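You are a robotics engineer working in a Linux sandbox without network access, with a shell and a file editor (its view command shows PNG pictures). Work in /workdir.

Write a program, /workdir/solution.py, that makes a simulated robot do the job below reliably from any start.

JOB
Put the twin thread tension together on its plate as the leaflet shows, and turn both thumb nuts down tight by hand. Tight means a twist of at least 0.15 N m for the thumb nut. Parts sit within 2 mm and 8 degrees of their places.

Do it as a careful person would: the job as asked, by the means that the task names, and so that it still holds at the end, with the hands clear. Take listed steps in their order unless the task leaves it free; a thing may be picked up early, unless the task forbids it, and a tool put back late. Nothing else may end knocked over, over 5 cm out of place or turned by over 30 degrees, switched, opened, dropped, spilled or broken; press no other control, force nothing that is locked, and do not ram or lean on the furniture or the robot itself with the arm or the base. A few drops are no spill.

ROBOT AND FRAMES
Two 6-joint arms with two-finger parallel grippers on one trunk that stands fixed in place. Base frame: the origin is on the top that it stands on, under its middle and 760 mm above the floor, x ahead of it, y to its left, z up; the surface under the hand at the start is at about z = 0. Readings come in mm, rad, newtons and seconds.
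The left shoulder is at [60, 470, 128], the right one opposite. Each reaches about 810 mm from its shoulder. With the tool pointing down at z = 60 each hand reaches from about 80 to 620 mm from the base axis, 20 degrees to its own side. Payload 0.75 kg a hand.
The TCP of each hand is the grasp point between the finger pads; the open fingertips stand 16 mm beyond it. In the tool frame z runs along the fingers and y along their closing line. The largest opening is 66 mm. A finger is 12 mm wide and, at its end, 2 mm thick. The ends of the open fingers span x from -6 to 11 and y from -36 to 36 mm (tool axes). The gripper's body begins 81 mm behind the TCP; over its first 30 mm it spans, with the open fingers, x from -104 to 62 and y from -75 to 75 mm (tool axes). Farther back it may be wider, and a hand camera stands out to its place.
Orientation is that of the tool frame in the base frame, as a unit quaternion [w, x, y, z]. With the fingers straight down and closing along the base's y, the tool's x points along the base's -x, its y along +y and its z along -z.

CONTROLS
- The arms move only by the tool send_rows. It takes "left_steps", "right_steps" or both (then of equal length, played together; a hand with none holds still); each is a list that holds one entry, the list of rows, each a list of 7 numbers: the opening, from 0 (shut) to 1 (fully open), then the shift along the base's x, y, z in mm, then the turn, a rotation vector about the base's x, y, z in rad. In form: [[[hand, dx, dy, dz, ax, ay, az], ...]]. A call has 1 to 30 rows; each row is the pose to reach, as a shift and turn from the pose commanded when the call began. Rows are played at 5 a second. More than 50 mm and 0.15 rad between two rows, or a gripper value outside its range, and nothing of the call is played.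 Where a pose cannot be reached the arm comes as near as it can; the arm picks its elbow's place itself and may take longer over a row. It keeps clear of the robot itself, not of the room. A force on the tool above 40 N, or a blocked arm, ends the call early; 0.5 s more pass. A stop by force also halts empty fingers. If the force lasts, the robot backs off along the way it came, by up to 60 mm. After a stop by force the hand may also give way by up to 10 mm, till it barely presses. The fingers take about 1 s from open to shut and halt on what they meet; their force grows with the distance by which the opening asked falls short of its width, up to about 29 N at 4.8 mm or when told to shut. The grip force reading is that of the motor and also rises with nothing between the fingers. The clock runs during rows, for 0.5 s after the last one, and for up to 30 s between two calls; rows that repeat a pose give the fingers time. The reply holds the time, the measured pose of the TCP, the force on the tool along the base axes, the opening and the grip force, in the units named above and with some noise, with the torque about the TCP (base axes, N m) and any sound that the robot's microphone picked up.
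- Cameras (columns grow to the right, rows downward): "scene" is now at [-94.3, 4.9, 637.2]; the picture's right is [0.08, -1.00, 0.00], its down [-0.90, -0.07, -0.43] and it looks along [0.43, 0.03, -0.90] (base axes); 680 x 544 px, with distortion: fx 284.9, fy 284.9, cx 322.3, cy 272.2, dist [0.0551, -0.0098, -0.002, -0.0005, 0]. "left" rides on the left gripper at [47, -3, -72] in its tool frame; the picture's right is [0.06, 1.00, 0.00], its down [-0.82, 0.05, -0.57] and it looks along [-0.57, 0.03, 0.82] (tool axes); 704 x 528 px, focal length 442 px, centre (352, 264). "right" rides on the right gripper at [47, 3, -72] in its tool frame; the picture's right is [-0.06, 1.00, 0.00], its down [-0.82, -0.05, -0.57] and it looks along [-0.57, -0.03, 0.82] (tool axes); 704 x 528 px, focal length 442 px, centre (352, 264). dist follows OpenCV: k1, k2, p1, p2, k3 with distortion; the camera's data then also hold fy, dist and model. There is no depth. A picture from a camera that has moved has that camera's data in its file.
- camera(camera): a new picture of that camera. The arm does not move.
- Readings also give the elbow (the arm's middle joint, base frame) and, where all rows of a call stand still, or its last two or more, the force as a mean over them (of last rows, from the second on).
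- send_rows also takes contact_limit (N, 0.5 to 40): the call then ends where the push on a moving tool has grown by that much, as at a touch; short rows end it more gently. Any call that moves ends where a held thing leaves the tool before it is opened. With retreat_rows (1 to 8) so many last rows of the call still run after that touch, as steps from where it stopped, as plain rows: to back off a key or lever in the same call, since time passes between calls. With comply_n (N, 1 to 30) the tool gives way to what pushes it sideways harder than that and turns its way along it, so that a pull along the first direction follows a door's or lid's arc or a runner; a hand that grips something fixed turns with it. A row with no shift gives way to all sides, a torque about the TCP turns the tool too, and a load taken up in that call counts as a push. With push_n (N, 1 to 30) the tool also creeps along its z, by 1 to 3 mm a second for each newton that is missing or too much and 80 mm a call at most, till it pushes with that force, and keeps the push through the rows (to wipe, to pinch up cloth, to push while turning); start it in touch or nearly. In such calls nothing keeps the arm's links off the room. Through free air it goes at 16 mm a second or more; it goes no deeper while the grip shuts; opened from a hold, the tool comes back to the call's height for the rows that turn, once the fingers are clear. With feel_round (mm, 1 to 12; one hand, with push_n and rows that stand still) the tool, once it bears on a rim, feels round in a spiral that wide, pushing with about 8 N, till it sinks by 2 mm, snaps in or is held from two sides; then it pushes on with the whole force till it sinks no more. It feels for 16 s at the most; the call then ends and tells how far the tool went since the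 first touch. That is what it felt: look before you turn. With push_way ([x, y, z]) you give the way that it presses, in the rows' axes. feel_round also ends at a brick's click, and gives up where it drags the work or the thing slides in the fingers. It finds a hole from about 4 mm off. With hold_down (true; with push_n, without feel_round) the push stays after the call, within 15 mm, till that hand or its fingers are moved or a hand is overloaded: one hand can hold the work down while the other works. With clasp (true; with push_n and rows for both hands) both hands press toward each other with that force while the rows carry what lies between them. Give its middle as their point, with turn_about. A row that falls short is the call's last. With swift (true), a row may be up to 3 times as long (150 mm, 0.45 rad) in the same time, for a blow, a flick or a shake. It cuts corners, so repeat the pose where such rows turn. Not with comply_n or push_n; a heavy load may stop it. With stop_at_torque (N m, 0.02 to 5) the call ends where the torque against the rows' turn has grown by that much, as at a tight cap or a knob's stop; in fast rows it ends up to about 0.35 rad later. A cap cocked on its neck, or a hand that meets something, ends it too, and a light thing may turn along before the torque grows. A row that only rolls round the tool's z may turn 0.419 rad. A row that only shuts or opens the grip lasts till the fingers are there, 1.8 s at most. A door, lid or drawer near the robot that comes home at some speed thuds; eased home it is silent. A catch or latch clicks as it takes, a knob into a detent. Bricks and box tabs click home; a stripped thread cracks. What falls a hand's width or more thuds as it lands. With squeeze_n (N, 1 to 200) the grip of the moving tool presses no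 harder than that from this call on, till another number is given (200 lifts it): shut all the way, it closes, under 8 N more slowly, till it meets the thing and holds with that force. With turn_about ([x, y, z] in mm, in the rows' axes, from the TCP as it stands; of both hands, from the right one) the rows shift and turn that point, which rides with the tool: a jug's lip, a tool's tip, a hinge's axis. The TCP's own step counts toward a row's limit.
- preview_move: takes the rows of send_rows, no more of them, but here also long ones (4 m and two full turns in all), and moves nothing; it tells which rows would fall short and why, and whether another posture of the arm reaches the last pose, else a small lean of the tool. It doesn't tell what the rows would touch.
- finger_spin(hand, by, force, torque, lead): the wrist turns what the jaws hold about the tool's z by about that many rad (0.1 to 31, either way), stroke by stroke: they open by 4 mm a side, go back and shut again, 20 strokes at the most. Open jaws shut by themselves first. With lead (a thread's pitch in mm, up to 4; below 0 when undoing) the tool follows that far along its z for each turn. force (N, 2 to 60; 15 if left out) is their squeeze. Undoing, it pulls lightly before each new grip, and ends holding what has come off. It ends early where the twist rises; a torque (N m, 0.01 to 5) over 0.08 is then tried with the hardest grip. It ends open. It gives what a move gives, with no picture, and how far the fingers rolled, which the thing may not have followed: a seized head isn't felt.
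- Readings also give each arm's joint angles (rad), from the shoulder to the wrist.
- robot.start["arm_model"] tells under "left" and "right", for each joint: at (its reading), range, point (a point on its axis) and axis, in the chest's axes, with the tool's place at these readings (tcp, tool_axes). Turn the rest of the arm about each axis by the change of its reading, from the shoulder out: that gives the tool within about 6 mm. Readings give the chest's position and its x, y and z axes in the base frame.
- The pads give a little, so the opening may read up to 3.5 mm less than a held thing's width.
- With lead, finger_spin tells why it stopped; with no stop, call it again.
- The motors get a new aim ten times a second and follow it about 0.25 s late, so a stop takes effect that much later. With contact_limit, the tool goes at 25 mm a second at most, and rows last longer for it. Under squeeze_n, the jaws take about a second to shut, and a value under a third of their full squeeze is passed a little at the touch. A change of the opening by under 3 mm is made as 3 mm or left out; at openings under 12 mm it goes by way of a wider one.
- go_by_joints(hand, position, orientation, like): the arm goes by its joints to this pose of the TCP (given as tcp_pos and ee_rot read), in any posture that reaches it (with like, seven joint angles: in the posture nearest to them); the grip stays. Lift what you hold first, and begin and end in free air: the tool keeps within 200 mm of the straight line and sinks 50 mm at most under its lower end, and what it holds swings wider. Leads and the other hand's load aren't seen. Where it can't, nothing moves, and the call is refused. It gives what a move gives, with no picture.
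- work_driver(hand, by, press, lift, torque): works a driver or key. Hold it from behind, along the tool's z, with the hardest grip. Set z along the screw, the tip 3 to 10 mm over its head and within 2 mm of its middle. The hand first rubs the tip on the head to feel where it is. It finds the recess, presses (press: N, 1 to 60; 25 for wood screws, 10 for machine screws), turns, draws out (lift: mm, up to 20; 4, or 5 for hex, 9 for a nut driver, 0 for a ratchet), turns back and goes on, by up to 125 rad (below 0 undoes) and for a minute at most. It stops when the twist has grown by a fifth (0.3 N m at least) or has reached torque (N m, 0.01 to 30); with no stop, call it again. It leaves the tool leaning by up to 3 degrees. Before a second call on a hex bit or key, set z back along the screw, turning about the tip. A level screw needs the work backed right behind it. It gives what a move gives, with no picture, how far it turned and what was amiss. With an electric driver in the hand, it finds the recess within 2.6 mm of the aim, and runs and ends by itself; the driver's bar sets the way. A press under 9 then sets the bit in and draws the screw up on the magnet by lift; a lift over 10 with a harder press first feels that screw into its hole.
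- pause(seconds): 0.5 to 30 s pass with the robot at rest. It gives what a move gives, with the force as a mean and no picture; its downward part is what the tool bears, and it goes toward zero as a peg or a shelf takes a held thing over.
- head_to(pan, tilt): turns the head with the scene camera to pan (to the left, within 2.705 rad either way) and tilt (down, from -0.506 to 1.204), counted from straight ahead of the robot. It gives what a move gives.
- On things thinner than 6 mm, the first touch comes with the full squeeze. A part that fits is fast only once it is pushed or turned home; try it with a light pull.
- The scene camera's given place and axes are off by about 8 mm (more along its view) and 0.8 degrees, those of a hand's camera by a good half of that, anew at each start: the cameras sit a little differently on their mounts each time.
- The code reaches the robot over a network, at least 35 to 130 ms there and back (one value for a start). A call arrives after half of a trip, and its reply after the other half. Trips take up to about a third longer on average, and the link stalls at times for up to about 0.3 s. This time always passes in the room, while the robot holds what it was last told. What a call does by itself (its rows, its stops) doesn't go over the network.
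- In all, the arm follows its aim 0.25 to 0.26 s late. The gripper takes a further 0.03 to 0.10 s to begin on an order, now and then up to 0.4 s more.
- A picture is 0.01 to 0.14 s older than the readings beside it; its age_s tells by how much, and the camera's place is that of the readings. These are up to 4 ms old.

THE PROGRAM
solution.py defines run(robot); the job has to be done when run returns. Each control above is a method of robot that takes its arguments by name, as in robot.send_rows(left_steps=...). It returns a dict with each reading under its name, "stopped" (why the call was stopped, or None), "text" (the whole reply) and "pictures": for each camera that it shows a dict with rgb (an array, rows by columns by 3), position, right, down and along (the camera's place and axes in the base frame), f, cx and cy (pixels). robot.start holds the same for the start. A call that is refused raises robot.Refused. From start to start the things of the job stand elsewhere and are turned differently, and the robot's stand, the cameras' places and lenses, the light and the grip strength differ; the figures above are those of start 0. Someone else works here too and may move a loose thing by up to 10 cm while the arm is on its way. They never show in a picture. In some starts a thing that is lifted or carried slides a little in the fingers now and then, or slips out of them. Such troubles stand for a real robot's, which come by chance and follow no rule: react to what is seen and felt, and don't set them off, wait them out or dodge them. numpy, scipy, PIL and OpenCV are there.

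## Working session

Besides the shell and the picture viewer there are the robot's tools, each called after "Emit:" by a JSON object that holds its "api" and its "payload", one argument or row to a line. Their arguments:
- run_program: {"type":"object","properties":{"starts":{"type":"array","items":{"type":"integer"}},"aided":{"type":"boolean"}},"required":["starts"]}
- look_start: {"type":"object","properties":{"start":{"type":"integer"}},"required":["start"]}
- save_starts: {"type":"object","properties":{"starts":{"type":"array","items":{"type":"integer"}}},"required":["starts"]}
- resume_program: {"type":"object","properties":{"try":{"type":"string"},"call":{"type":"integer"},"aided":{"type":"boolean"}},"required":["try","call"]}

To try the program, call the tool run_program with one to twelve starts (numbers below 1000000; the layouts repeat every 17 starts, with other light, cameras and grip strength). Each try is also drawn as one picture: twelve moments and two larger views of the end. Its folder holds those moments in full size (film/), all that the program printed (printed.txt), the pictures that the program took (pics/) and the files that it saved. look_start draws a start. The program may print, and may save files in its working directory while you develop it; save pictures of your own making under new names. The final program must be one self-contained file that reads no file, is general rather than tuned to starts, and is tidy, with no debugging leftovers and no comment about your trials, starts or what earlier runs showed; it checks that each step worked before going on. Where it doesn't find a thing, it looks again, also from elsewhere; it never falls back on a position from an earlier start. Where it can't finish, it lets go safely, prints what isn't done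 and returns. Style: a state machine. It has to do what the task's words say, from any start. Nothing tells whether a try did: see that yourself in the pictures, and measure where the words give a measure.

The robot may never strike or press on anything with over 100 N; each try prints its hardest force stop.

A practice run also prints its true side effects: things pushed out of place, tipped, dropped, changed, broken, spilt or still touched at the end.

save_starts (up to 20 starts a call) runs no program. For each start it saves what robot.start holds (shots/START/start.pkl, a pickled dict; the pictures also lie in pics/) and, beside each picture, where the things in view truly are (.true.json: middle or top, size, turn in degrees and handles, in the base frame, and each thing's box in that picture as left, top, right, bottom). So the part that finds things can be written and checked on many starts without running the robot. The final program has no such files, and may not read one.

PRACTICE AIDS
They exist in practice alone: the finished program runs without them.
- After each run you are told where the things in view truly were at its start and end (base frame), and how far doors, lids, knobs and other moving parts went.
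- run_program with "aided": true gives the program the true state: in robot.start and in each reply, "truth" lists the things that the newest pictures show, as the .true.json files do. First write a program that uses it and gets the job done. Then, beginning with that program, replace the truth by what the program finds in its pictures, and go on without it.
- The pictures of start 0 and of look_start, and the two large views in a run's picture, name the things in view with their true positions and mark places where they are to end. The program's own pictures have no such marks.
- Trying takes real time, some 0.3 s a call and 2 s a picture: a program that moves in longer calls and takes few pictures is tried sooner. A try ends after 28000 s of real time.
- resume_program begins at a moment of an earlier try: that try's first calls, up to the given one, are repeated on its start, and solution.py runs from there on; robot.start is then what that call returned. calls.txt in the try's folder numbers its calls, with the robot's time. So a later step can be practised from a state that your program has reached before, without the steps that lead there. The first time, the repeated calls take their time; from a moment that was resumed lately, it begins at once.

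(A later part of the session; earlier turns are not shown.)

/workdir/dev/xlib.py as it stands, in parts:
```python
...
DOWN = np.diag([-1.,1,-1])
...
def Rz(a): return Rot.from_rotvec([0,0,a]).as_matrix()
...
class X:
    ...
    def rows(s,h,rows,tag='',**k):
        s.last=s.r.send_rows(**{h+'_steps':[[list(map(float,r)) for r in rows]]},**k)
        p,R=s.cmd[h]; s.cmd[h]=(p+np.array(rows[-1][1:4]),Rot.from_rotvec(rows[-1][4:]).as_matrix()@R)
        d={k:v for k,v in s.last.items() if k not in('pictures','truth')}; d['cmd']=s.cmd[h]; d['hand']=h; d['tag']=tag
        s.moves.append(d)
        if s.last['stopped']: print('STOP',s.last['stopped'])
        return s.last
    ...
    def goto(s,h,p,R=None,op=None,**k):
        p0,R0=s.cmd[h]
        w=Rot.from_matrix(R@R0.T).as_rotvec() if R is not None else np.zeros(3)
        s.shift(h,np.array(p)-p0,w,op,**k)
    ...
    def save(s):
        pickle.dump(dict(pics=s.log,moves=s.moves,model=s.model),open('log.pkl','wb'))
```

```bash
cd /workdir; cat > dev/kin.py <<'EOF'
import numpy as np
from scipy.spatial.transform import Rotation as Rot
def quat2R(q): return Rot.from_quat([q[1],q[2],q[3],q[0]]).as_matrix()
class Kin:
    def __init__(s,m,chest):
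        k=[0,1,3,4,5,6]
        s.at=np.array(m['at'])[k]; s.pt=np.array(m['point'])[k]+chest; s.ax=np.array(m['axis'])[k]; s.ax/=np.linalg.norm(s.ax,axis=1)[:,None]
        s.tcp=np.array(m['tcp'])+chest; s.R=Rot.from_matrix(np.array(m['tool_axes']).T).as_matrix()
    def fk(s,q):
        R=np.eye(3); t=np.zeros(3); pts=[];axs=[]
        for i in range(6):
            pts.append(R@s.pt[i]+t); axs.append(R@s.ax[i])
            Ri=Rot.from_rotvec(s.ax[i]*(q[i]-s.at[i])).as_matrix()
            t=t+R@(s.pt[i]-Ri@s.pt[i]); R=R@Ri
        p=R@s.tcp+t
        J=np.array([np.r_[np.cross(a,p-o),a] for a,o in zip(axs,pts)]).T
        return p,R@s.R,J
    def ik(s,p,R,q):
        q=np.array(q,float)
        for _ in range(20):
            p0,R0,J=s.fk(q)
            e=np.r_[p-p0,Rot.from_matrix(R@R0.T).as_rotvec()]
            q+=np.linalg.solve(J,e)
            if np.abs(e).max()<1e-6: break
        return q
EOF
cat > /tmp/an.py <<'EOF'
import sys; sys.path.insert(0,'dev')
from kin import *
import pickle
np.set_printoptions(precision=1,suppress=True,linewidth=200)
L=pickle.load(open('runs/004_start0/log.pkl','rb'))
K={h:Kin(L['model'][h],np.array([0,0,128.])) for h in ('left','right')}
prev=None
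for m in L['moves'][:100]:
    h=m['hand']; q=np.array(m[h+'_joint angles'])[[0,1,3,4,5,6]]
    p,R,J=K[h].fk(q)
    pm=np.array(m[h+'_tcp_pos']); Rm=quat2R(m[h+'_ee_rot'])
    qc=K[h].ik(*m['cmd'],q); qm=K[h].ik(pm,Rm,q)
    print(h[0],m['tag'][:1],'err',pm-m['cmd'][0],'dqc',(qc-prev)*1000 if prev is not None else '','q-qc',(qm-qc)*1000, 'fk',round(np.linalg.norm(p-pm),1), 'F',m[h+'_wrist_force'])
    prev=qc
EOF
python3 /tmp/an.py
```

```text
l  err [ 0.5 -0.8  2.8] dqc  q-qc [ -0.3   8.2 -14.7   1.4  13.6  -2.3] fk 0.6 F [5.1, -6.0, 4.8]
r  err [  0.    0.  -10.2] dqc [  419.6  1040.2 -1155.6     0.2   115.    419.6] q-qc [ 1.5 19.6  1.8 -3.7  5.  -0.9] fk 0.1 F [8.2, 19.8, 5.7]
r  err [-0.3 -2.5  4.5] dqc [  78.3  115.8 -164.2    0.    48.3   78.3] q-qc [  1.3 -21.3  21.9  -5.5 -10.6  -1.7] fk 0.8 F [-5.5, -20.0, -6.8]
r  err [-2.9 -2.4  8.3] dqc [ -36.6    8.6  119.3   -0.  -127.8  -36.7] q-qc [  5.5 -26.   17.5  -4.5  -3.6   5.3] fk 0.7 F [0.4, 1.2, 4.1]
r  err [-1.4 -0.7  7.6] dqc [-180.9  397.  -727.9  407.2  494.3    2. ] q-qc [  3.4 -85.3 137.1 -20.9 -73.2 -19.6] fk 0.3 F [0.9, 1.2, 2.8]
r  err [ -1.5  -3.6 -11.5] dqc [ 139.2 -524.  1011.  -407.2 -650.4  -43.8] q-qc [ 0.4  8.6 24.4 -0.4 -9.7  0.4] fk 0.7 F [7.0, 15.7, 0.6]
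r  err [-1.9 -3.1 -6.4] dqc [  0.    7.7  37.7   0.  -45.4  -0. ] q-qc [ 1.6  0.1 21.6 -0.5 -9.   1.7] fk 0.4 F [4.9, 13.1, 1.9]
r  err [-2.7 -2.8 -6.4] dqc [   0.     0.1   -0.2   -0.2    0.3 -399.9] q-qc [ 1.8  0.9 20.2  3.1 -7.3  0.6] fk 0.5 F [-0.5, 0.4, -4.0]
r  err [-3.  -3.7 -5.9] dqc [   0.     0.1   -0.1   -0.3    0.2 -399.9] q-qc [-2.3  0.3 19.6 13.2 -1.8 -1.1] fk 0.4 F [-2.4, -2.8, -2.8]
r  err [ -1.7  -2.8 -13.2] dqc [  38.3  -43.7 -112.1    0.   155.8   38.3] q-qc [-3.3 11.7 25.3 11.5 -7.9 -4.6] fk 0.6 F [0.8, -1.3, -6.2]
r  err [-2.8 -2.1  5.1] dqc [ -38.2   28.8  -47.1   -0.4   18.4 -538.2] q-qc [-4.  -8.3 -3.2 19.3 16.1 -2. ] fk 0.6 F [-5.9, -16.2, -5.4]
r  err [  0.6 -13.6   4.4] dqc [    30.9 -43572.   93573.7 -75419.6 -49702.4 -87942.5] q-qc [   -20.2  43990.2 -94332.6  75429.1  50242.2  87960.4] fk 0.4 F [-4.1, -12.0, -3.1]
r  err [ -2.1 -15.  -10.1] dqc [   -30.9  43587.  -93414.6  75419.6  49528.3  87942.5] q-qc [ -20.2  -91.4  185.8   33.  -159.2  -34.7] fk 0.8 F [6.5, 15.0, 0.2]
r  err [ -0.8 -12.5  -7.1] dqc [ 256.9 -219.7  338.2 -318.1 -303.9 1171.8] q-qc [  34.4  -52.7  127.9 -120.9  -93.2  103.9] fk 0.3 F [1.8, 12.6, -1.8]
r  err [ -2.5 -15.1   4.1] dqc [-215.3  338.8 -658.5  319.   504.3  569.8] q-qc [  41.2  -63.3  100.2 -117.6  -25.1   32.6] fk 0.4 F [-4.8, -17.4, -4.9]
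r  err [ -0.9 -13.4  -9.8] dqc [ -41.7 -130.5  255.4   -0.3 -124.2 -941.7] q-qc [  19.4  -85.2  173.7  -68.4 -143.    34.8] fk 0.3 F [5.3, 16.5, 2.4]
r s err [ -1.5 -14.  -10.1] dqc [-2.8  2.2 -3.6 -0.   1.4 -2.8] q-qc [  19.5  -89.3  181.4  -67.  -148.4   32.9] fk 0.5 F [4.3, 12.1, 1.2]
r s err [ -1.5 -14.2 -10. ] dqc [-2.8  2.2 -3.6 -0.   1.4 -2.8] q-qc [  19.2  -90.4  182.9  -66.8 -149.1   32.5] fk 0.6 F [2.0, 7.3, -1.1]
r s err [ -2.1 -14.6  -9.8] dqc [-2.8  2.2 -3.6 -0.   1.4 -2.8] q-qc [  20.1  -94.9  189.6  -67.3 -154.2   33.7] fk 0.4 F [2.2, 7.1, -2.7]
r s err [ -2.5 -15.3  -9.4] dqc [-2.8  2.2 -3.7 -0.   1.5 -2.8] q-qc [  19.   -98.7  194.4  -64.2 -156.    31.9] fk 0.1 F [0.9, 3.8, -2.9]
r s err [ -2.5 -15.6  -9.3] dqc [-2.8  2.2 -3.7 -0.   1.5 -2.8] q-qc [  18.6 -100.1  196.5  -64.  -156.9   31.4] fk 0.2 F [0.2, 1.5, -3.3]
r s err [ -3.  -15.8  -8.7] dqc [-2.8  2.3 -3.8 -0.   1.5 -2.8] q-qc [  19.3 -102.1  197.8  -63.8 -156.3   31.9] fk 0.9 F [-1.2, -1.1, -5.0]
r s err [ -1.4 -15.7  -8.3] dqc [ 2.8 -2.3  3.8  0.  -1.5  2.8] q-qc [  16.5 -101.6  195.6  -64.3 -157.5   27.4] fk 0.5 F [0.9, 3.9, -2.3]
r s err [  0.3 -15.8  -7.9] dqc [ 2.8 -2.2  3.7  0.  -1.5  2.8] q-qc [  13.3  -99.7  191.1  -64.2 -154.8   24.1] fk 0.3 F [2.1, 4.5, -1.9]
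r s err [  0.2 -15.1  -7.8] dqc [ 2.8 -2.2  3.7  0.  -1.5  2.8] q-qc [  14.2  -97.2  186.6  -64.5 -152.7   25. ] fk 0.4 F [3.1, 6.5, -1.3]
r s err [  0.2 -14.6  -7.7] dqc [ 2.8 -2.2  3.6  0.  -1.4  2.8] q-qc [  14.8  -95.3  183.   -64.8 -150.8   27.5] fk 0.8 F [4.3, 7.9, -0.6]
r s err [  0.4 -14.2  -7.4] dqc [ 2.8 -2.2  3.6  0.  -1.4  2.8] q-qc [  14.3  -94.7  181.   -63.7 -150.8   25. ] fk 0.8 F [3.9, 8.1, -0.7]
r s err [  0.9 -14.   -7.3] dqc [ 2.8 -2.2  3.6  0.  -1.4  2.8] q-qc [  13.7  -93.2  178.1  -63.9 -149.3   26.3] fk 0.7 F [5.1, 12.4, 0.8]
r s err [  0.7 -13.6  -7.4] dqc [ 2.8 -2.1  3.5  0.  -1.4  2.8] q-qc [  14.5  -91.7  176.   -64.2 -148.4   27.3] fk 0.7 F [5.6, 13.5, 1.3]
r s err [  1.1 -13.6  -7.8] dqc [ 2.8 -2.1  3.5  0.  -1.4  2.8] q-qc [  13.9  -90.7  175.6  -64.3 -148.8   26.8] fk 0.4 F [5.2, 13.7, 1.5]
r s err [  0.4 -13.8  -8.5] dqc [ 2.8 -2.1  3.4  0.  -1.4  2.8] q-qc [  15.6  -88.4  174.   -65.2 -144.8   28.6] fk 0.3 F [5.9, 13.9, 1.1]
r s err [  0.1 -14.   -9.7] dqc [ 2.9 -2.1  3.4  0.  -1.3  2.9] q-qc [  16.7  -87.2  176.   -66.6 -146.1   30.2] fk 0.3 F [4.9, 14.9, 1.7]
r s err [  0.  -13.9  -9.6] dqc [ 2.9 -2.   3.4  0.  -1.3  2.9] q-qc [  16.4  -86.   173.6  -65.  -143.6   27.6] fk 0.3 F [5.1, 15.4, 1.1]
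r s err [ -0.6 -13.2  -9.6] dqc [ 2.9 -2.   3.3  0.  -1.3  2.9] q-qc [  18.3  -84.1  170.3  -65.3 -142.    31.5] fk 0.7 F [4.5, 11.1, 0.1]
r s err [ -2.1 -13.3  -9.5] dqc [-2.9  2.  -3.3 -0.   1.3 -2.9] q-qc [  21.1  -86.5  173.9  -65.3 -143.2   34.3] fk 0.7 F [3.9, 13.2, 0.2]
r s err [ -2.5 -14.   -9.4] dqc [-2.9  2.  -3.4 -0.   1.3 -2.9] q-qc [  21.2  -89.7  178.8  -65.2 -145.    34.5] fk 0.3 F [3.2, 11.5, 0.9]
r s err [ -2.4 -14.4  -9.2] dqc [-2.9  2.1 -3.4 -0.   1.3 -2.9] q-qc [  20.6  -91.3  180.9  -64.9 -145.7   33.7] fk 0.4 F [1.1, 4.3, -2.3]
r s err [ -3.2 -14.7  -8.9] dqc [-2.8  2.1 -3.4 -0.   1.4 -2.8] q-qc [  22.   -95.7  187.1  -65.5 -150.3   35.4] fk 0.5 F [-0.9, -0.3, -3.4]
r s err [ -2.3 -15.3  -8.4] dqc [-2.8  2.1 -3.5 -0.   1.4 -2.8] q-qc [  19.6  -97.3  188.   -65.1 -150.1   32.8] fk 0.5 F [0.8, 3.4, -0.9]
r s err [ -3.  -15.6  -7.9] dqc [-2.8  2.1 -3.5 -0.   1.4 -2.8] q-qc [  20.6  -99.8  190.4  -65.  -150.1   33.7] fk 0.3 F [-1.3, -3.9, -5.0]
r s err [ -2.3 -15.5  -5.6] dqc [ 1.1  5.6 -9.3  0.   3.7  1.1] q-qc [  18.7 -106.8  194.4  -63.8 -156.1   31.4] fk 0.3 F [-2.2, -6.2, -5.2]
r s err [ -1.8 -15.1  -2.2] dqc [ 1.1  5.7 -9.4  0.   3.7  1.1] q-qc [  18.5 -111.2  190.8  -64.9 -153.4   32.8] fk 0.4 F [-2.4, -7.6, -5.3]
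r s err [ -1.4 -16.1  -1.4] dqc [ 1.1  5.7 -9.5  0.   3.8  1.1] q-qc [  17.2 -117.1  198.1  -65.4 -157.6   31.5] fk 0.2 F [-2.6, -8.4, -4.1]
r s err [ -1.6 -16.6   0. ] dqc [ 1.1  5.7 -9.6  0.   3.8  1.1] q-qc [  17.  -123.6  204.3  -64.9 -161.7   31.1] fk 0.4 F [-3.1, -11.0, -4.6]
r s err [ -0.7 -16.    4.2] dqc [ 1.1  5.8 -9.7  0.   3.9  1.1] q-qc [  16.1 -127.2  196.7  -65.9 -156.1   29.6] fk 0.4 F [-3.4, -12.0, -3.8]
r s err [ -1.  -16.7   4.8] dqc [ 1.1  5.8 -9.8  0.   4.   1.1] q-qc [  15.8 -132.1  203.1  -64.8 -159.2   29. ] fk 0.3 F [-5.4, -13.5, -3.8]
r s err [ -1.  -15.1   4.8] dqc [-1.1 -5.8  9.8 -0.  -4.  -1.1] q-qc [  16.9 -125.9  192.8  -64.8 -155.1   30.1] fk 0.6 F [-1.7, -5.0, -0.6]
r s err [ -1.2 -13.8   4.1] dqc [-1.1 -5.8  9.7 -0.  -3.9 -1.1] q-qc [  18.7 -119.5  184.5  -66.  -151.4   32.2] fk 0.6 F [2.0, 4.5, 4.0]
r s err [ -1.6 -13.9   1.7] dqc [-1.1 -5.7  9.6 -0.  -3.8 -1.1] q-qc [  18.7 -112.7  180.7  -64.1 -146.3   30.1] fk 0.3 F [2.4, 7.3, 3.6]
r s err [ -1.9 -13.9  -0.8] dqc [-1.1 -5.7  9.5 -0.  -3.8 -1.1] q-qc [  19.6 -108.1  181.1  -64.8 -146.9   31.5] fk 0.7 F [3.1, 9.9, 3.5]
r s err [ -2.  -12.7  -1.4] dqc [-1.1 -5.7  9.4 -0.  -3.7 -1.1] q-qc [  19.9 -102.4  173.6  -63.1 -143.9   33.6] fk 0.6 F [1.4, 6.4, 1.6]
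r s err [ -2.5 -13.7  -4.4] dqc [-1.1 -5.6  9.3 -0.  -3.7 -1.1] q-qc [  20.7  -97.9  175.8  -64.4 -141.8   35. ] fk 0.2 F [4.3, 11.1, 3.5]
r s err [ -2.3 -12.9  -5.2] dqc [-1.1 -5.6  9.2 -0.  -3.6 -1.1] q-qc [  20.7  -92.1  168.7  -63.7 -137.8   34.9] fk 0.3 F [4.6, 12.3, 2.8]
r s err [ -2.2 -12.7  -7.7] dqc [-1.1 -5.5  9.1 -0.  -3.6 -1.1] q-qc [  20.4  -87.4  169.3  -63.1 -140.4   33. ] fk 0.4 F [4.6, 15.3, 1.6]
r s err [ -2.1 -12.8  -9.8] dqc [-1.1 -5.5  9.  -0.  -3.5 -1.1] q-qc [  20.4  -82.7  168.5  -63.7 -139.9   33.4] fk 0.6 F [5.5, 15.9, 2.5]
r s err [ -1.  -12.7  -9.4] dqc [-1.1 -5.5  9.  -0.  -3.5 -1.1] q-qc [  18.2  -80.8  163.8  -63.6 -137.3   31.3] fk 0.7 F [5.2, 15.6, 1.1]
r s err [ -0.9 -12.5  -8.8] dqc [-1.1 -5.4  8.9 -0.  -3.4 -1.1] q-qc [  18.2  -79.9  160.   -63.5 -134.5   31.3] fk 0.8 F [5.4, 15.7, 1.4]
r s err [ -1.  -13.3  -8.7] dqc [-1.1 -5.4  8.8 -0.  -3.4 -1.1] q-qc [  17.8  -82.3  163.1  -63.5 -135.3   31.1] fk 0.7 F [5.5, 15.2, 0.5]
r s err [ -1.  -14.9  -8.5] dqc [ 1.1  5.4 -8.8  0.   3.4  1.1] q-qc [  16.6  -88.1  171.9  -63.5 -138.3   29.9] fk 0.7 F [1.7, 6.6, -1.8]
r s err [ -0.7 -16.   -7.8] dqc [ 1.1  5.4 -8.9  0.   3.4  1.1] q-qc [  14.2  -94.6  180.1  -61.1 -143.4   27. ] fk 0.4 F [-1.9, -4.0, -5.7]
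r s err [ -0.5 -17.   -6.6] dqc [ 1.1  5.5 -9.   0.   3.5  1.1] q-qc [  13.3 -100.8  186.3  -61.6 -146.1   26. ] fk 0.4 F [-1.2, -4.5, -4.6]
r s err [ -0.2 -15.6  -2.7] dqc [ 1.1  5.5 -9.   0.   3.5  1.1] q-qc [  13.4 -106.8  183.4  -60.9 -148.8   25.6] fk 0.8 F [-2.3, -6.7, -5.1]
r s err [ -0.3 -16.1  -0.9] dqc [ 1.1  5.5 -9.1  0.   3.6  1.1] q-qc [  13.5 -112.1  186.2  -61.4 -149.1   25.5] fk 0.4 F [-2.2, -9.8, -4.2]
r s err [ -0.1 -16.7   0.6] dqc [ 1.1  5.6 -9.2  0.   3.6  1.1] q-qc [  12.9 -117.2  189.7  -61.9 -150.3   24.8] fk 0.8 F [-2.9, -10.6, -5.0]
r s err [ -0.3 -16.6   0.4] dqc [-0.  -0.6 -5.7 -0.   6.3  0. ] q-qc [  13.3 -117.4  190.7  -61.9 -151.    24.9] fk 1.1 F [-2.9, -9.6, -4.8]
r s err [ -0.2 -16.3  -0.8] dqc [-0.  -0.6 -5.8 -0.   6.3  0. ] q-qc [  13.4 -116.2  192.7  -61.9 -154.2   24.8] fk 0.7 F [-3.2, -8.9, -4.2]
r s err [ -0.1 -16.1  -0.7] dqc [-0.  -0.5 -5.8 -0.   6.4  0. ] q-qc [  13.3 -115.9  191.8  -61.8 -153.6   24.3] fk 0.7 F [-4.4, -10.2, -4.5]
r s err [  0.1 -15.9  -0.2] dqc [-0.  -0.5 -5.9 -0.   6.4  0. ] q-qc [  13.1 -115.7  189.7  -61.7 -151.7   25.5] fk 0.4 F [-2.8, -9.5, -4.8]
r s err [  0.1 -15.5  -0.9] dqc [-0.  -0.4 -6.  -0.   6.4  0. ] q-qc [  13.4 -114.5  190.2  -61.7 -153.4   25.5] fk 0.4 F [-1.8, -6.0, -2.9]
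r s err [ -0.2 -16.1  -1.7] dqc [-0.  -0.4 -6.1 -0.   6.4  0. ] q-qc [  13.8 -113.9  191.7  -62.3 -151.    25.6] fk 0.3 F [-3.6, -8.8, -5.9]
r s err [ -0.2 -15.9   0.6] dqc [ 0.   0.4  6.1  0.  -6.4 -0. ] q-qc [  14.  -113.7  183.7  -62.3 -143.2   25.7] fk 0.4 F [-1.0, -5.0, -1.9]
r s err [ -0.7 -15.1   2.4] dqc [ 0.   0.4  6.   0.  -6.4 -0. ] q-qc [  15.3 -115.1  180.2  -61.7 -142.6   25.2] fk 0.2 F [0.8, 1.8, 2.0]
r s err [ -0.4 -14.1   4.4] dqc [ 0.   0.5  5.9  0.  -6.4 -0. ] q-qc [  15.8 -115.8  174.9  -62.9 -142.2   26.1] fk 0.4 F [2.1, 6.2, 4.3]
r s err [ -0.9 -15.    2.7] dqc [ 0.   0.5  5.8  0.  -6.4 -0. ] q-qc [  15.3 -115.5  180.   -60.7 -143.7   25.8] fk 0.3 F [3.1, 7.2, 4.6]
r s err [ -0.8 -14.7   3.8] dqc [ 0.   0.6  5.8  0.  -6.3 -0. ] q-qc [  15.5 -116.5  178.   -61.3 -143.5   26.4] fk 0.3 F [2.5, 6.6, 4.3]
r s err [ -0.8 -14.5   4.8] dqc [ 0.   0.6  5.7  0.  -6.3 -0. ] q-qc [  16.4 -116.7  175.2  -63.2 -141.6   27.8] fk 0.3 F [1.9, 5.6, 3.2]
r s err [ -0.6 -14.3   5.7] dqc [ 0.   0.6  5.6  0.  -6.3 -0. ] q-qc [  15.6 -117.1  172.9  -62.  -140.6   27.1] fk 0.4 F [1.9, 5.5, 4.0]
r s err [ -0.6 -14.1   6.3] dqc [ 0.   0.7  5.5  0.  -6.2 -0. ] q-qc [  15.3 -117.5  171.8  -60.9 -140.7   26.9] fk 0.4 F [1.7, 4.8, 4.4]
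r s err [ -0.8 -14.    7. ] dqc [ 0.   0.7  5.5  0.  -6.2 -0. ] q-qc [  16.5 -118.3  170.8  -62.8 -140.    28.8] fk 0.7 F [1.9, 3.8, 4.3]
r s err [ -0.9 -14.1   7.2] dqc [ 0.   0.8  5.4  0.  -6.2 -0. ] q-qc [  16.6 -118.5  170.7  -62.9 -139.6   29.3] fk 0.5 F [0.6, 3.6, 4.5]
r s err [ -0.9 -14.2   7.4] dqc [ 0.   0.8  5.3  0.  -6.2 -0. ] q-qc [  16.  -119.8  172.2  -61.8 -141.5   28.9] fk 0.8 F [2.1, 3.2, 4.1]
r s err [ -0.8 -13.8   8.7] dqc [ 0.   0.9  5.3  0.  -6.1 -0. ] q-qc [  15.6 -120.1  168.4  -60.7 -139.2   28. ] fk 0.9 F [0.5, 2.0, 4.6]
r s err [ -0.8 -13.9   6.3] dqc [-0.  -0.9 -5.3 -0.   6.1  0. ] q-qc [  15.6 -119.3  175.1  -60.7 -146.8   28. ] fk 0.8 F [0.1, 1.7, 2.6]
r s err [ -0.9 -14.2   4.1] dqc [-0.  -0.8 -5.3 -0.   6.2  0. ] q-qc [  16.  -118.2  180.7  -61.9 -151.6   29.2] fk 0.6 F [-0.3, -2.9, 0.5]
r s err [ -1.2 -15.4   1.8] dqc [-0.  -0.8 -5.4 -0.   6.2  0. ] q-qc [  15.8 -116.6  185.4  -61.8 -150.7   28.7] fk 0.5 F [-2.4, -8.7, -3.6]
r s err [ -1.3 -15.7   0.5] dqc [-0.  -0.7 -5.5 -0.   6.2  0. ] q-qc [  15.6 -115.5  187.8  -61.2 -151.4   28.1] fk 0.4 F [-4.3, -10.5, -3.9]
r s err [ -1.6 -16.3  -0.8] dqc [-0.  -0.7 -5.5 -0.   6.2  0. ] q-qc [  16.2 -116.4  193.4  -62.4 -154.5   28.9] fk 0.4 F [-2.7, -8.7, -4.5]
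r s err [ -1.2 -15.7  -1. ] dqc [-0.  -0.6 -5.6 -0.   6.3  0. ] q-qc [  15.9 -114.3  190.6  -62.3 -153.8   30. ] fk 0.5 F [-3.1, -7.4, -5.4]
r  err [  0.4 -10.5   7.9] dqc [  99.3 -928.   936.1    0.3   -8.6  599.3] q-qc [  82.   -56.1   18.7 -105.6   13.5   82.4] fk 0.2 F [2.7, 8.3, 2.9]
r  err [ -0.2 -14.7  11.6] dqc [ 266.5  337.6  109.5   -0.4 -446.5 -933.6] q-qc [  21.3 -134.5  100.5  -34.4  -72.5   43.3] fk 0.4 F [0.4, 0.1, 4.3]
r  err [ -0.2 -15.   11.2] dqc [-0. -0.  0.  0.  0. -0.] q-qc [  19.9 -134.1  101.5  -32.1  -72.9   39.1] fk 0.4 F [0.6, -1.0, 4.2]
r  err [ -0.6 -15.   10.1] dqc [ 0.  0. -0.  0. -0.  0.] q-qc [  22.  -133.8  105.6  -33.4  -80.    43.7] fk 0.9 F [0.5, 1.3, 4.6]
r  err [ -0.6 -15.1   9.7] dqc [ 0. -0.  0. -0.  0.  0.] q-qc [  22.  -133.4  106.7  -33.4  -81.6   43.8] fk 0.2 F [-0.5, 2.5, 4.0]
r  err [ -0.6 -15.2   9.5] dqc [-0.  0.  0. -0. -0. -0.] q-qc [  22.  -133.4  107.5  -33.4  -82.3   43.8] fk 0.3 F [0.0, 1.7, 3.5]
r  err [ -0.6 -15.3   9.4] dqc [ 0.  0. -0.  0.  0.  0.] q-qc [  22.  -133.5  108.   -33.4  -82.7   43.8] fk 0.2 F [0.3, -2.1, 1.4]
r  err [ -1.4 -13.6   2.3] dqc [-266.5 -337.6 -109.5    0.4  446.5  933.6] q-qc [  90.5  -55.9   37.3 -108.7   11.3   88.2] fk 0.5 F [-0.2, 1.7, -6.0]
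r  err [ -1.4 -12.8   1.7] dqc [-422.6  -29.9  -44.4   -0.2   74.6 -422.6] q-qc [ 44.6 -77.6  51.7 -82.2 -31.1  41.8] fk 0.3 F [1.5, 1.2, -6.4]
l  err [-0.4  2.2  0.6] dqc [ 279.8  756.9 -776.4    0.1   19.5  279.9] q-qc [  1.8 -11.8  15.4  -6.5  -8.7  -0.2] fk 0.6 F [-5.7, 13.1, -5.9]
l  err [-1.8  3.   0.2] dqc [ 88.9  83.8 -94.1   0.   10.2  88.9] q-qc [  4.9 -15.3  23.1  -7.6 -10.3   0.8] fk 0.3 F [-4.2, 14.7, -6.3]
l  err [-4.2  0.4  3.9] dqc [ -40.1   31.8   83.6   -0.  -115.4  -40.2] q-qc [ 11.1 -15.   10.6  -7.4  -4.7   9.9] fk 0.4 F [0.2, -1.6, 5.6]
```

```bash
cd /workdir; cat dev/kin.py >> dev/xlib.py; cat > dev/e3.py <<'EOF'
def run(robot):
    x=X(robot)
    c=np.array([237,27,0.])
    x.goto('left',[200,330,220],DOWN)
    h='right'
    K=Kin(robot.start['arm_model'][h],np.array([0,0,128.]))
    x.goto(h,c+[0,-35,180],Rz(0.5)@DOWN,hold=2)
    x.goto(h,c+[0,-35,130],Rz(0.5)@DOWN,hold=2)
    q=K.ik(*x.cmd[h],np.array(x.last[h+'_joint angles'])[[0,1,3,4,5,6]])
    def goq(qs,tag):
        p0,R0=x.cmd[h]; rows=[]
        for q in qs:
            p,R,_=K.fk(q); rows.append([1,*(p-p0),*Rot.from_matrix(R@R0.T).as_rotvec()])
        x.rows(h,rows,tag=tag); x.moves[-1]['qc']=np.array(qs[-1])
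    sg=np.array([1,-1,1,1,1,1.])
    for j in range(6):
        st=[0.001,0.002,0.002,0.002,0.002,0.001][j]
        for s,n in ((1,18),(-1,32),(1,14)):
            for k in range(n):
                q=q.copy(); q[j]+=s*st*sg[j]
                goq([q],f'ramp{j}')
    for k in range(6):
        x.last=robot.pause(seconds=1.0); d={k:v for k,v in x.last.items() if k!='pictures'}; d.update(hand=h,tag='pause',qc=q,cmd=x.cmd[h]); x.moves.append(d)
    x.save()
EOF
cat dev/xlib.py dev/e3.py > solution.py
```

```text
(no output)
```

Emit:
{"api": "run_program", "payload": {
  "starts": [0]
}}

```text
start 0: the program ran to its end; ended at 341 s after 393 calls; force stops 0; side effects: none; picture: runs/005_start0/film.png
truly, at the start (base frame, mm): felt pad middle [163.0, 237.0, 24.0], turned -92.0 degrees; tension disc middle [165.0, 307.0, 24.0], turned -92.0 degrees; tension disc middle [233.0, 235.0, 24.0], turned -92.0 degrees; tension spring middle [235.0, 305.0, 33.0], turned -92.0 degrees; felt pad middle [263.0, -183.0, 24.0], turned -76.0 degrees; tension disc middle [178.0, -133.0, 24.0], turned -76.0 degrees; tension disc middle [246.0, -115.0, 24.0], turned -76.0 degrees; tension spring middle [195.0, -200.0, 33.0], turned -76.0 degrees; thumb nut middle [133.0, 111.0, 8.0], turned 0.0 degrees; thumb nut middle [153.0, -292.0, 8.0], turned 61.0 degrees; leaflet middle [457.0, 20.0, 133.0], turned -99.0 degrees; peg board middle [220.0, -158.0, 14.0], turned -76.0 degrees; peg board middle [199.0, 271.0, 14.0], turned -92.0 degrees
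truly, at the end (base frame, mm): felt pad middle [163.0, 237.0, 24.0], turned -92.0 degrees; tension disc middle [165.0, 307.0, 24.0], turned -92.0 degrees; tension disc middle [233.0, 235.0, 24.0], turned -92.0 degrees; tension spring middle [235.0, 305.0, 33.0], turned -92.0 degrees; felt pad middle [263.0, -183.0, 24.0], turned -76.0 degrees; tension disc middle [178.0, -133.0, 24.0], turned -76.0 degrees; tension disc middle [246.0, -115.0, 24.0], turned -76.0 degrees; tension spring middle [195.0, -200.0, 33.0], turned -76.0 degrees; thumb nut middle [133.0, 111.0, 8.0], turned 0.0 degrees; thumb nut middle [153.0, -292.0, 8.0], turned 61.0 degrees; peg board middle [220.0, -158.0, 14.0], turned -76.0 degrees; leaflet middle [457.0, 20.0, 133.0], turned -99.0 degrees; peg board middle [199.0, 271.0, 14.0], turned -92.0 degrees
```

```bash
cd /workdir; python3 -c "import matplotlib; print(matplotlib.__version__)"; ls runs
```

```text
002_start3
003_start0
004_start0
005_start0Traceback (most recent call last):
  File "<string>", line 1, in <module>
    import matplotlib; print(matplotlib.__version__)
    ^^^^^^^^^^^^^^^^^
ModuleNotFoundError: No module named 'matplotlib'
```

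```bash
cd /workdir; cat > dev/plot.py <<'EOF'
import numpy as np, cv2
COL=[(255,0,0),(0,150,0),(0,0,255),(200,0,200),(0,170,170),(200,140,0),(0,0,0)]
def panel(series,title='',w=700,h=300,lines=True):
    im=np.full((h,w,3),255,np.uint8)
    xs=np.concatenate([np.asarray(s[0],float) for s in series]); ys=np.concatenate([np.asarray(s[1],float) for s in series])
    x0,x1,y0,y1=xs.min(),xs.max(),ys.min(),ys.max()
    x1+=1e-9;y1+=1e-9
    f=lambda x,y:(int(55+(x-x0)/(x1-x0)*(w-65)),int(h-22-(y-y0)/(y1-y0)*(h-40)))
    for t in np.linspace(0,1,5):
        cv2.line(im,f(x0,y0+t*(y1-y0)),f(x1,y0+t*(y1-y0)),(220,220,220)); cv2.line(im,f(x0+t*(x1-x0),y0),f(x0+t*(x1-x0),y1),(220,220,220))
        cv2.putText(im,f'{y0+t*(y1-y0):.2f}',(0,f(x0,y0+t*(y1-y0))[1]+4),0,0.4,(0,0,0)); cv2.putText(im,f'{x0+t*(x1-x0):.1f}',(f(x0+t*(x1-x0),y0)[0]-25,h-5),0,0.4,(0,0,0))
    for s,c in zip(series,COL*9):
        P=[f(a,b) for a,b in zip(*s[:2])]
        for i,p in enumerate(P):
            cv2.circle(im,p,2,c,-1)
            if i and lines: cv2.line(im,P[i-1],p,c,1,cv2.LINE_AA)
    cv2.putText(im,title,(60,14),0,0.5,(0,0,0))
    return im
def grid(ims,out,cols=2):
    h=max(i.shape[0] for i in ims); w=max(i.shape[1] for i in ims)
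    W=np.zeros((h*((len(ims)+cols-1)//cols),w*cols,3),np.uint8)
    for k,i in enumerate(ims):
        if i.ndim==2: i=np.dstack([i]*3)
        W[(k//cols)*h:(k//cols)*h+i.shape[0],(k%cols)*w:(k%cols)*w+i.shape[1]]=i
    cv2.imwrite(out,W[...,::-1])
EOF
cat > /tmp/an.py <<'EOF'
import sys; sys.path.insert(0,'dev')
from kin import *; from plot import *
import pickle
L=pickle.load(open('runs/005_start0/log.pkl','rb'))
h='right'; K=Kin(L['model'][h],np.array([0,0,128.]))
ims=[]
for j in range(6):
    M=[m for m in L['moves'] if m['tag']==f'ramp{j}']
    qc=np.array([m['qc'] for m in M]); qm=np.array([K.ik(np.array(m[h+'_tcp_pos']),quat2R(m[h+'_ee_rot']),m['qc']) for m in M])
    qr=np.array([np.array(m[h+'_joint angles'])[[0,1,3,4,5,6]] for m in M])
    n=np.arange(len(M)); o=qc[0,j]
    ims.append(panel([(n,(qc[:,j]-o)*1e3),(n,(qm[:,j]-o)*1e3),(n,(qr[:,j]-o)*1e3)],f'joint {j}'))
grid(ims,'/tmp/a.png')
for m in L['moves'][-7:]: print(m[h+'_tcp_pos'],m[h+'_ee_rot'],m[h+'_joint angles'],m[h+'_wrist_force'])
EOF
python3 /tmp/an.py
```

```text
[235.3, -10.6, 129.9] [-0.002, -0.25, 0.968, 0.002] [1.204, 0.49, 0.0, 1.199, 0.007, 1.454, 0.696] [-0.9, -2.5, -1.6]
[235.4, -10.5, 130.0] [-0.002, -0.25, 0.968, 0.002] [1.204, 0.49, 0.0, 1.197, 0.007, 1.454, 0.696] [-1.7, -1.6, -0.8]
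[235.4, -10.5, 130.1] [-0.002, -0.25, 0.968, 0.003] [1.203, 0.49, 0.0, 1.197, 0.007, 1.454, 0.696] [-0.9, -1.7, -0.1]
[235.5, -10.4, 130.2] [-0.002, -0.25, 0.968, 0.003] [1.203, 0.49, 0.0, 1.197, 0.007, 1.454, 0.696] [0.0, -1.5, -1.0]
[235.5, -10.5, 130.1] [-0.002, -0.25, 0.968, 0.003] [1.203, 0.49, 0.0, 1.197, 0.007, 1.454, 0.696] [0.9, 3.2, 1.0]
[235.5, -10.6, 130.1] [-0.003, -0.25, 0.968, 0.003] [1.203, 0.49, 0.0, 1.197, 0.009, 1.454, 0.696] [0.7, 2.8, 1.1]
[235.5, -10.6, 130.0] [-0.003, -0.25, 0.968, 0.003] [1.203, 0.49, 0.0, 1.199, 0.009, 1.454, 0.696] [1.4, 2.0, 1.0]
```

View /tmp/a.png

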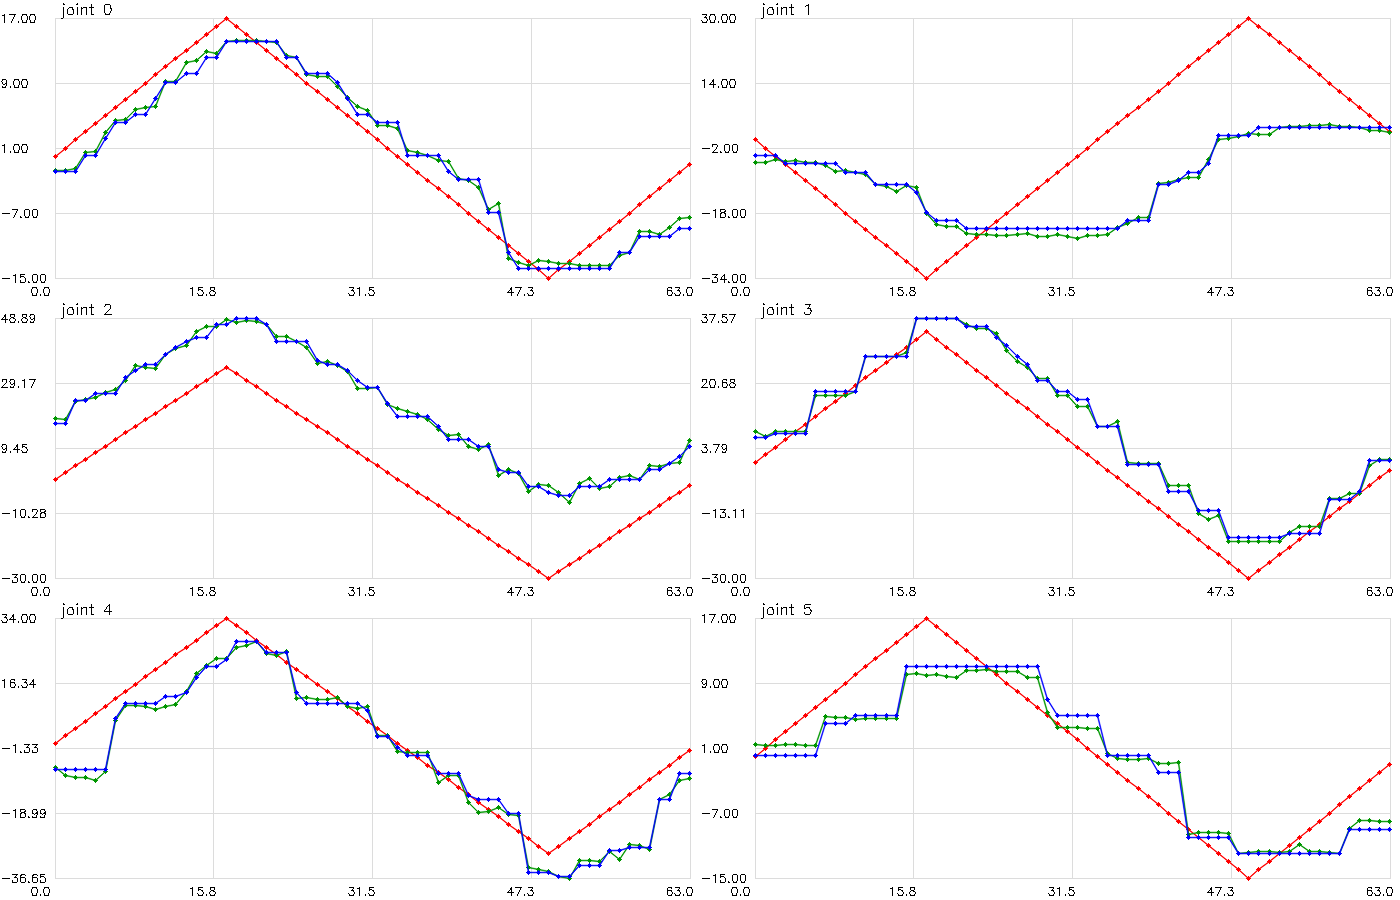

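```bash
cd /workdir; python3 - <<'EOF'
import pickle,sys,cv2,numpy as np
sys.path.insert(0,'dev'); from plot import *
L=pickle.load(open('runs/004_start0/log.pkl','rb'))
P=[d for d in L['pics'] if d['tag']=='plate']
print(len(P))
ims=[]
for i,d in enumerate(P):
    im=cv2.resize(d['pic']['rgb'],None,fx=0.5,fy=0.5,interpolation=cv2.INTER_AREA); cv2.putText(im,str(i),(5,20),0,0.7,(255,0,0),2); ims.append(im)
F=[d for d in L['pics'] if d['tag']=='fingers']
print([d[d['cam']+'_gripper_width'] for d in F])
grid(ims[:16],'/tmp/a.png',4)
grid([cv2.resize(d['pic']['rgb'],None,fx=0.66,fy=0.66,interpolation=cv2.INTER_AREA) for d in F[:6]],'/tmp/b.png',3)
EOF
```

```text
26
[65.9, 50.0, 32.9, 20.0, 0.0, 65.9, 50.0, 32.9, 20.0, 0.0]
```

View /tmp/a.png

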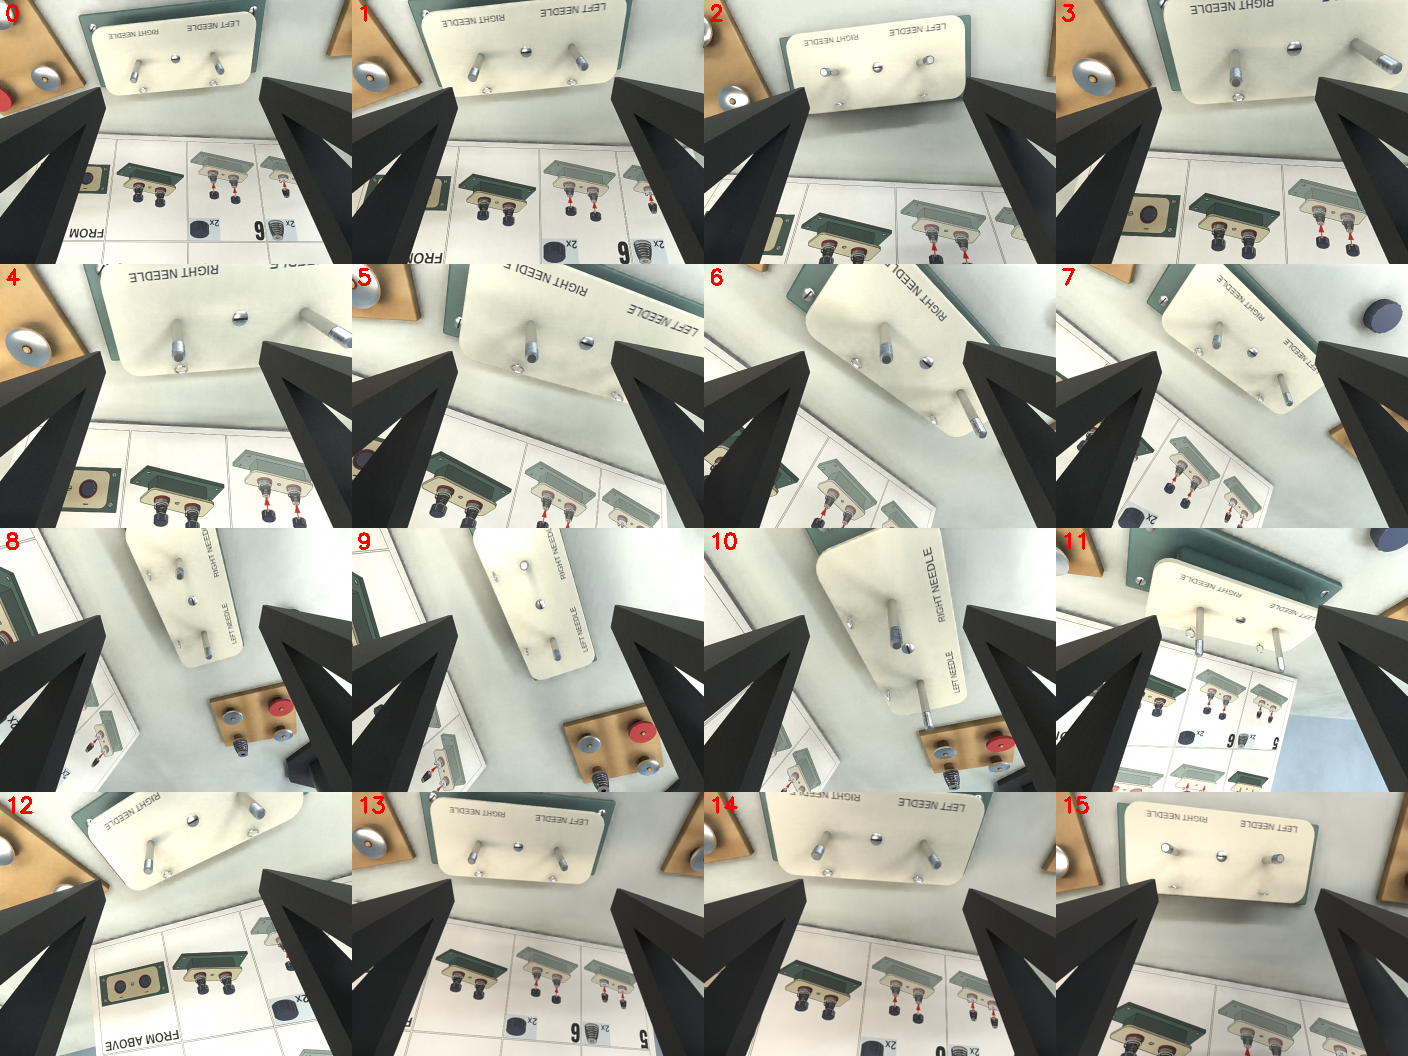

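View /tmp/b.png

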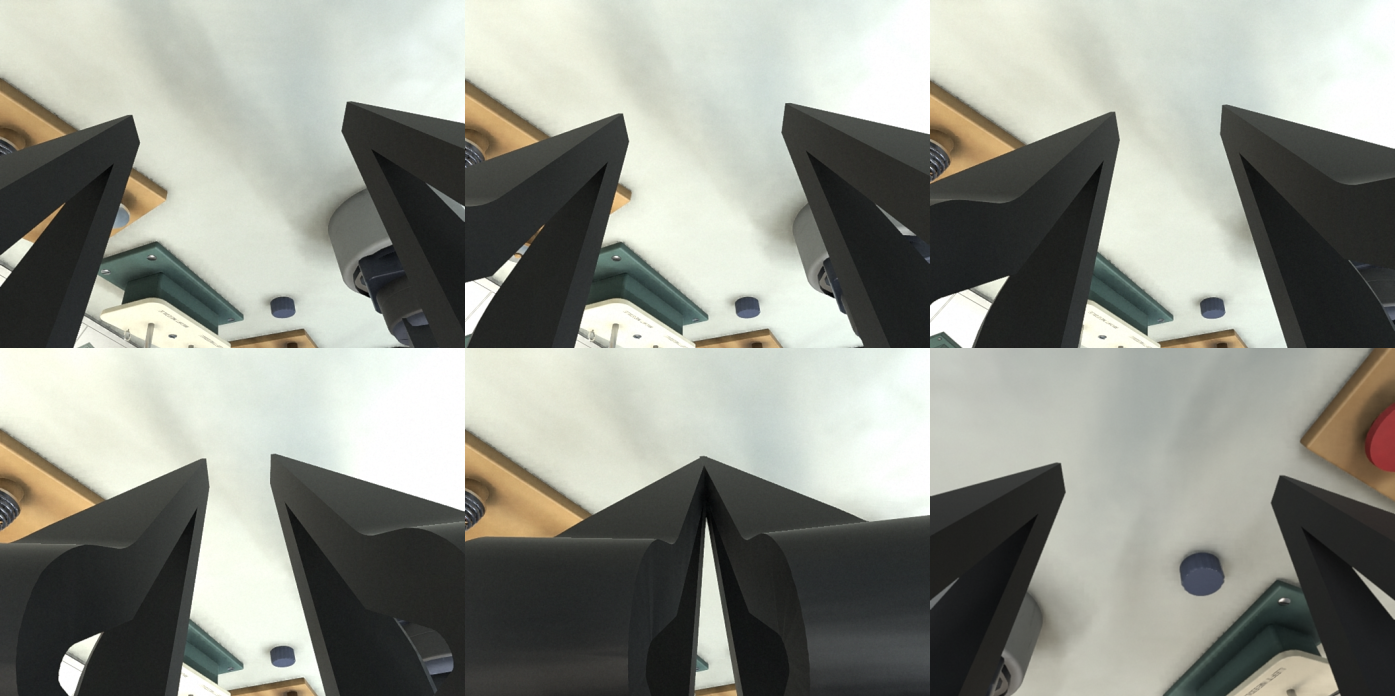

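```bash
cd /workdir; python3 - <<'EOF'
import pickle,sys,cv2,numpy as np
sys.path.insert(0,'dev'); from plot import *
L=pickle.load(open('runs/004_start0/log.pkl','rb'))
P=[d for d in L['pics'] if d['tag']=='plate']
def crop(i,x,y,w,h,s): return cv2.resize(P[i]['pic']['rgb'][y:y+h,x:x+w],None,fx=s,fy=s,interpolation=cv2.INTER_CUBIC)
a=crop(11,100,0,500,330,2.8)
b=np.hstack([crop(4,300,90,110,140,4),crop(6,320,100,110,140,4),crop(2,200,80,130,140,4)])
W=np.zeros((a.shape[0]+b.shape[0],1400,3),np.uint8); W[:a.shape[0],:a.shape[1]]=a; W[a.shape[0]:,:b.shape[1]]=b
grid([W],'/tmp/a.png',1)
grid([crop(0,150,0,400,220,3.5),crop(15,100,0,450,250,3.1)],'/tmp/b.png',1)
EOF
```

```text
(no output)
```

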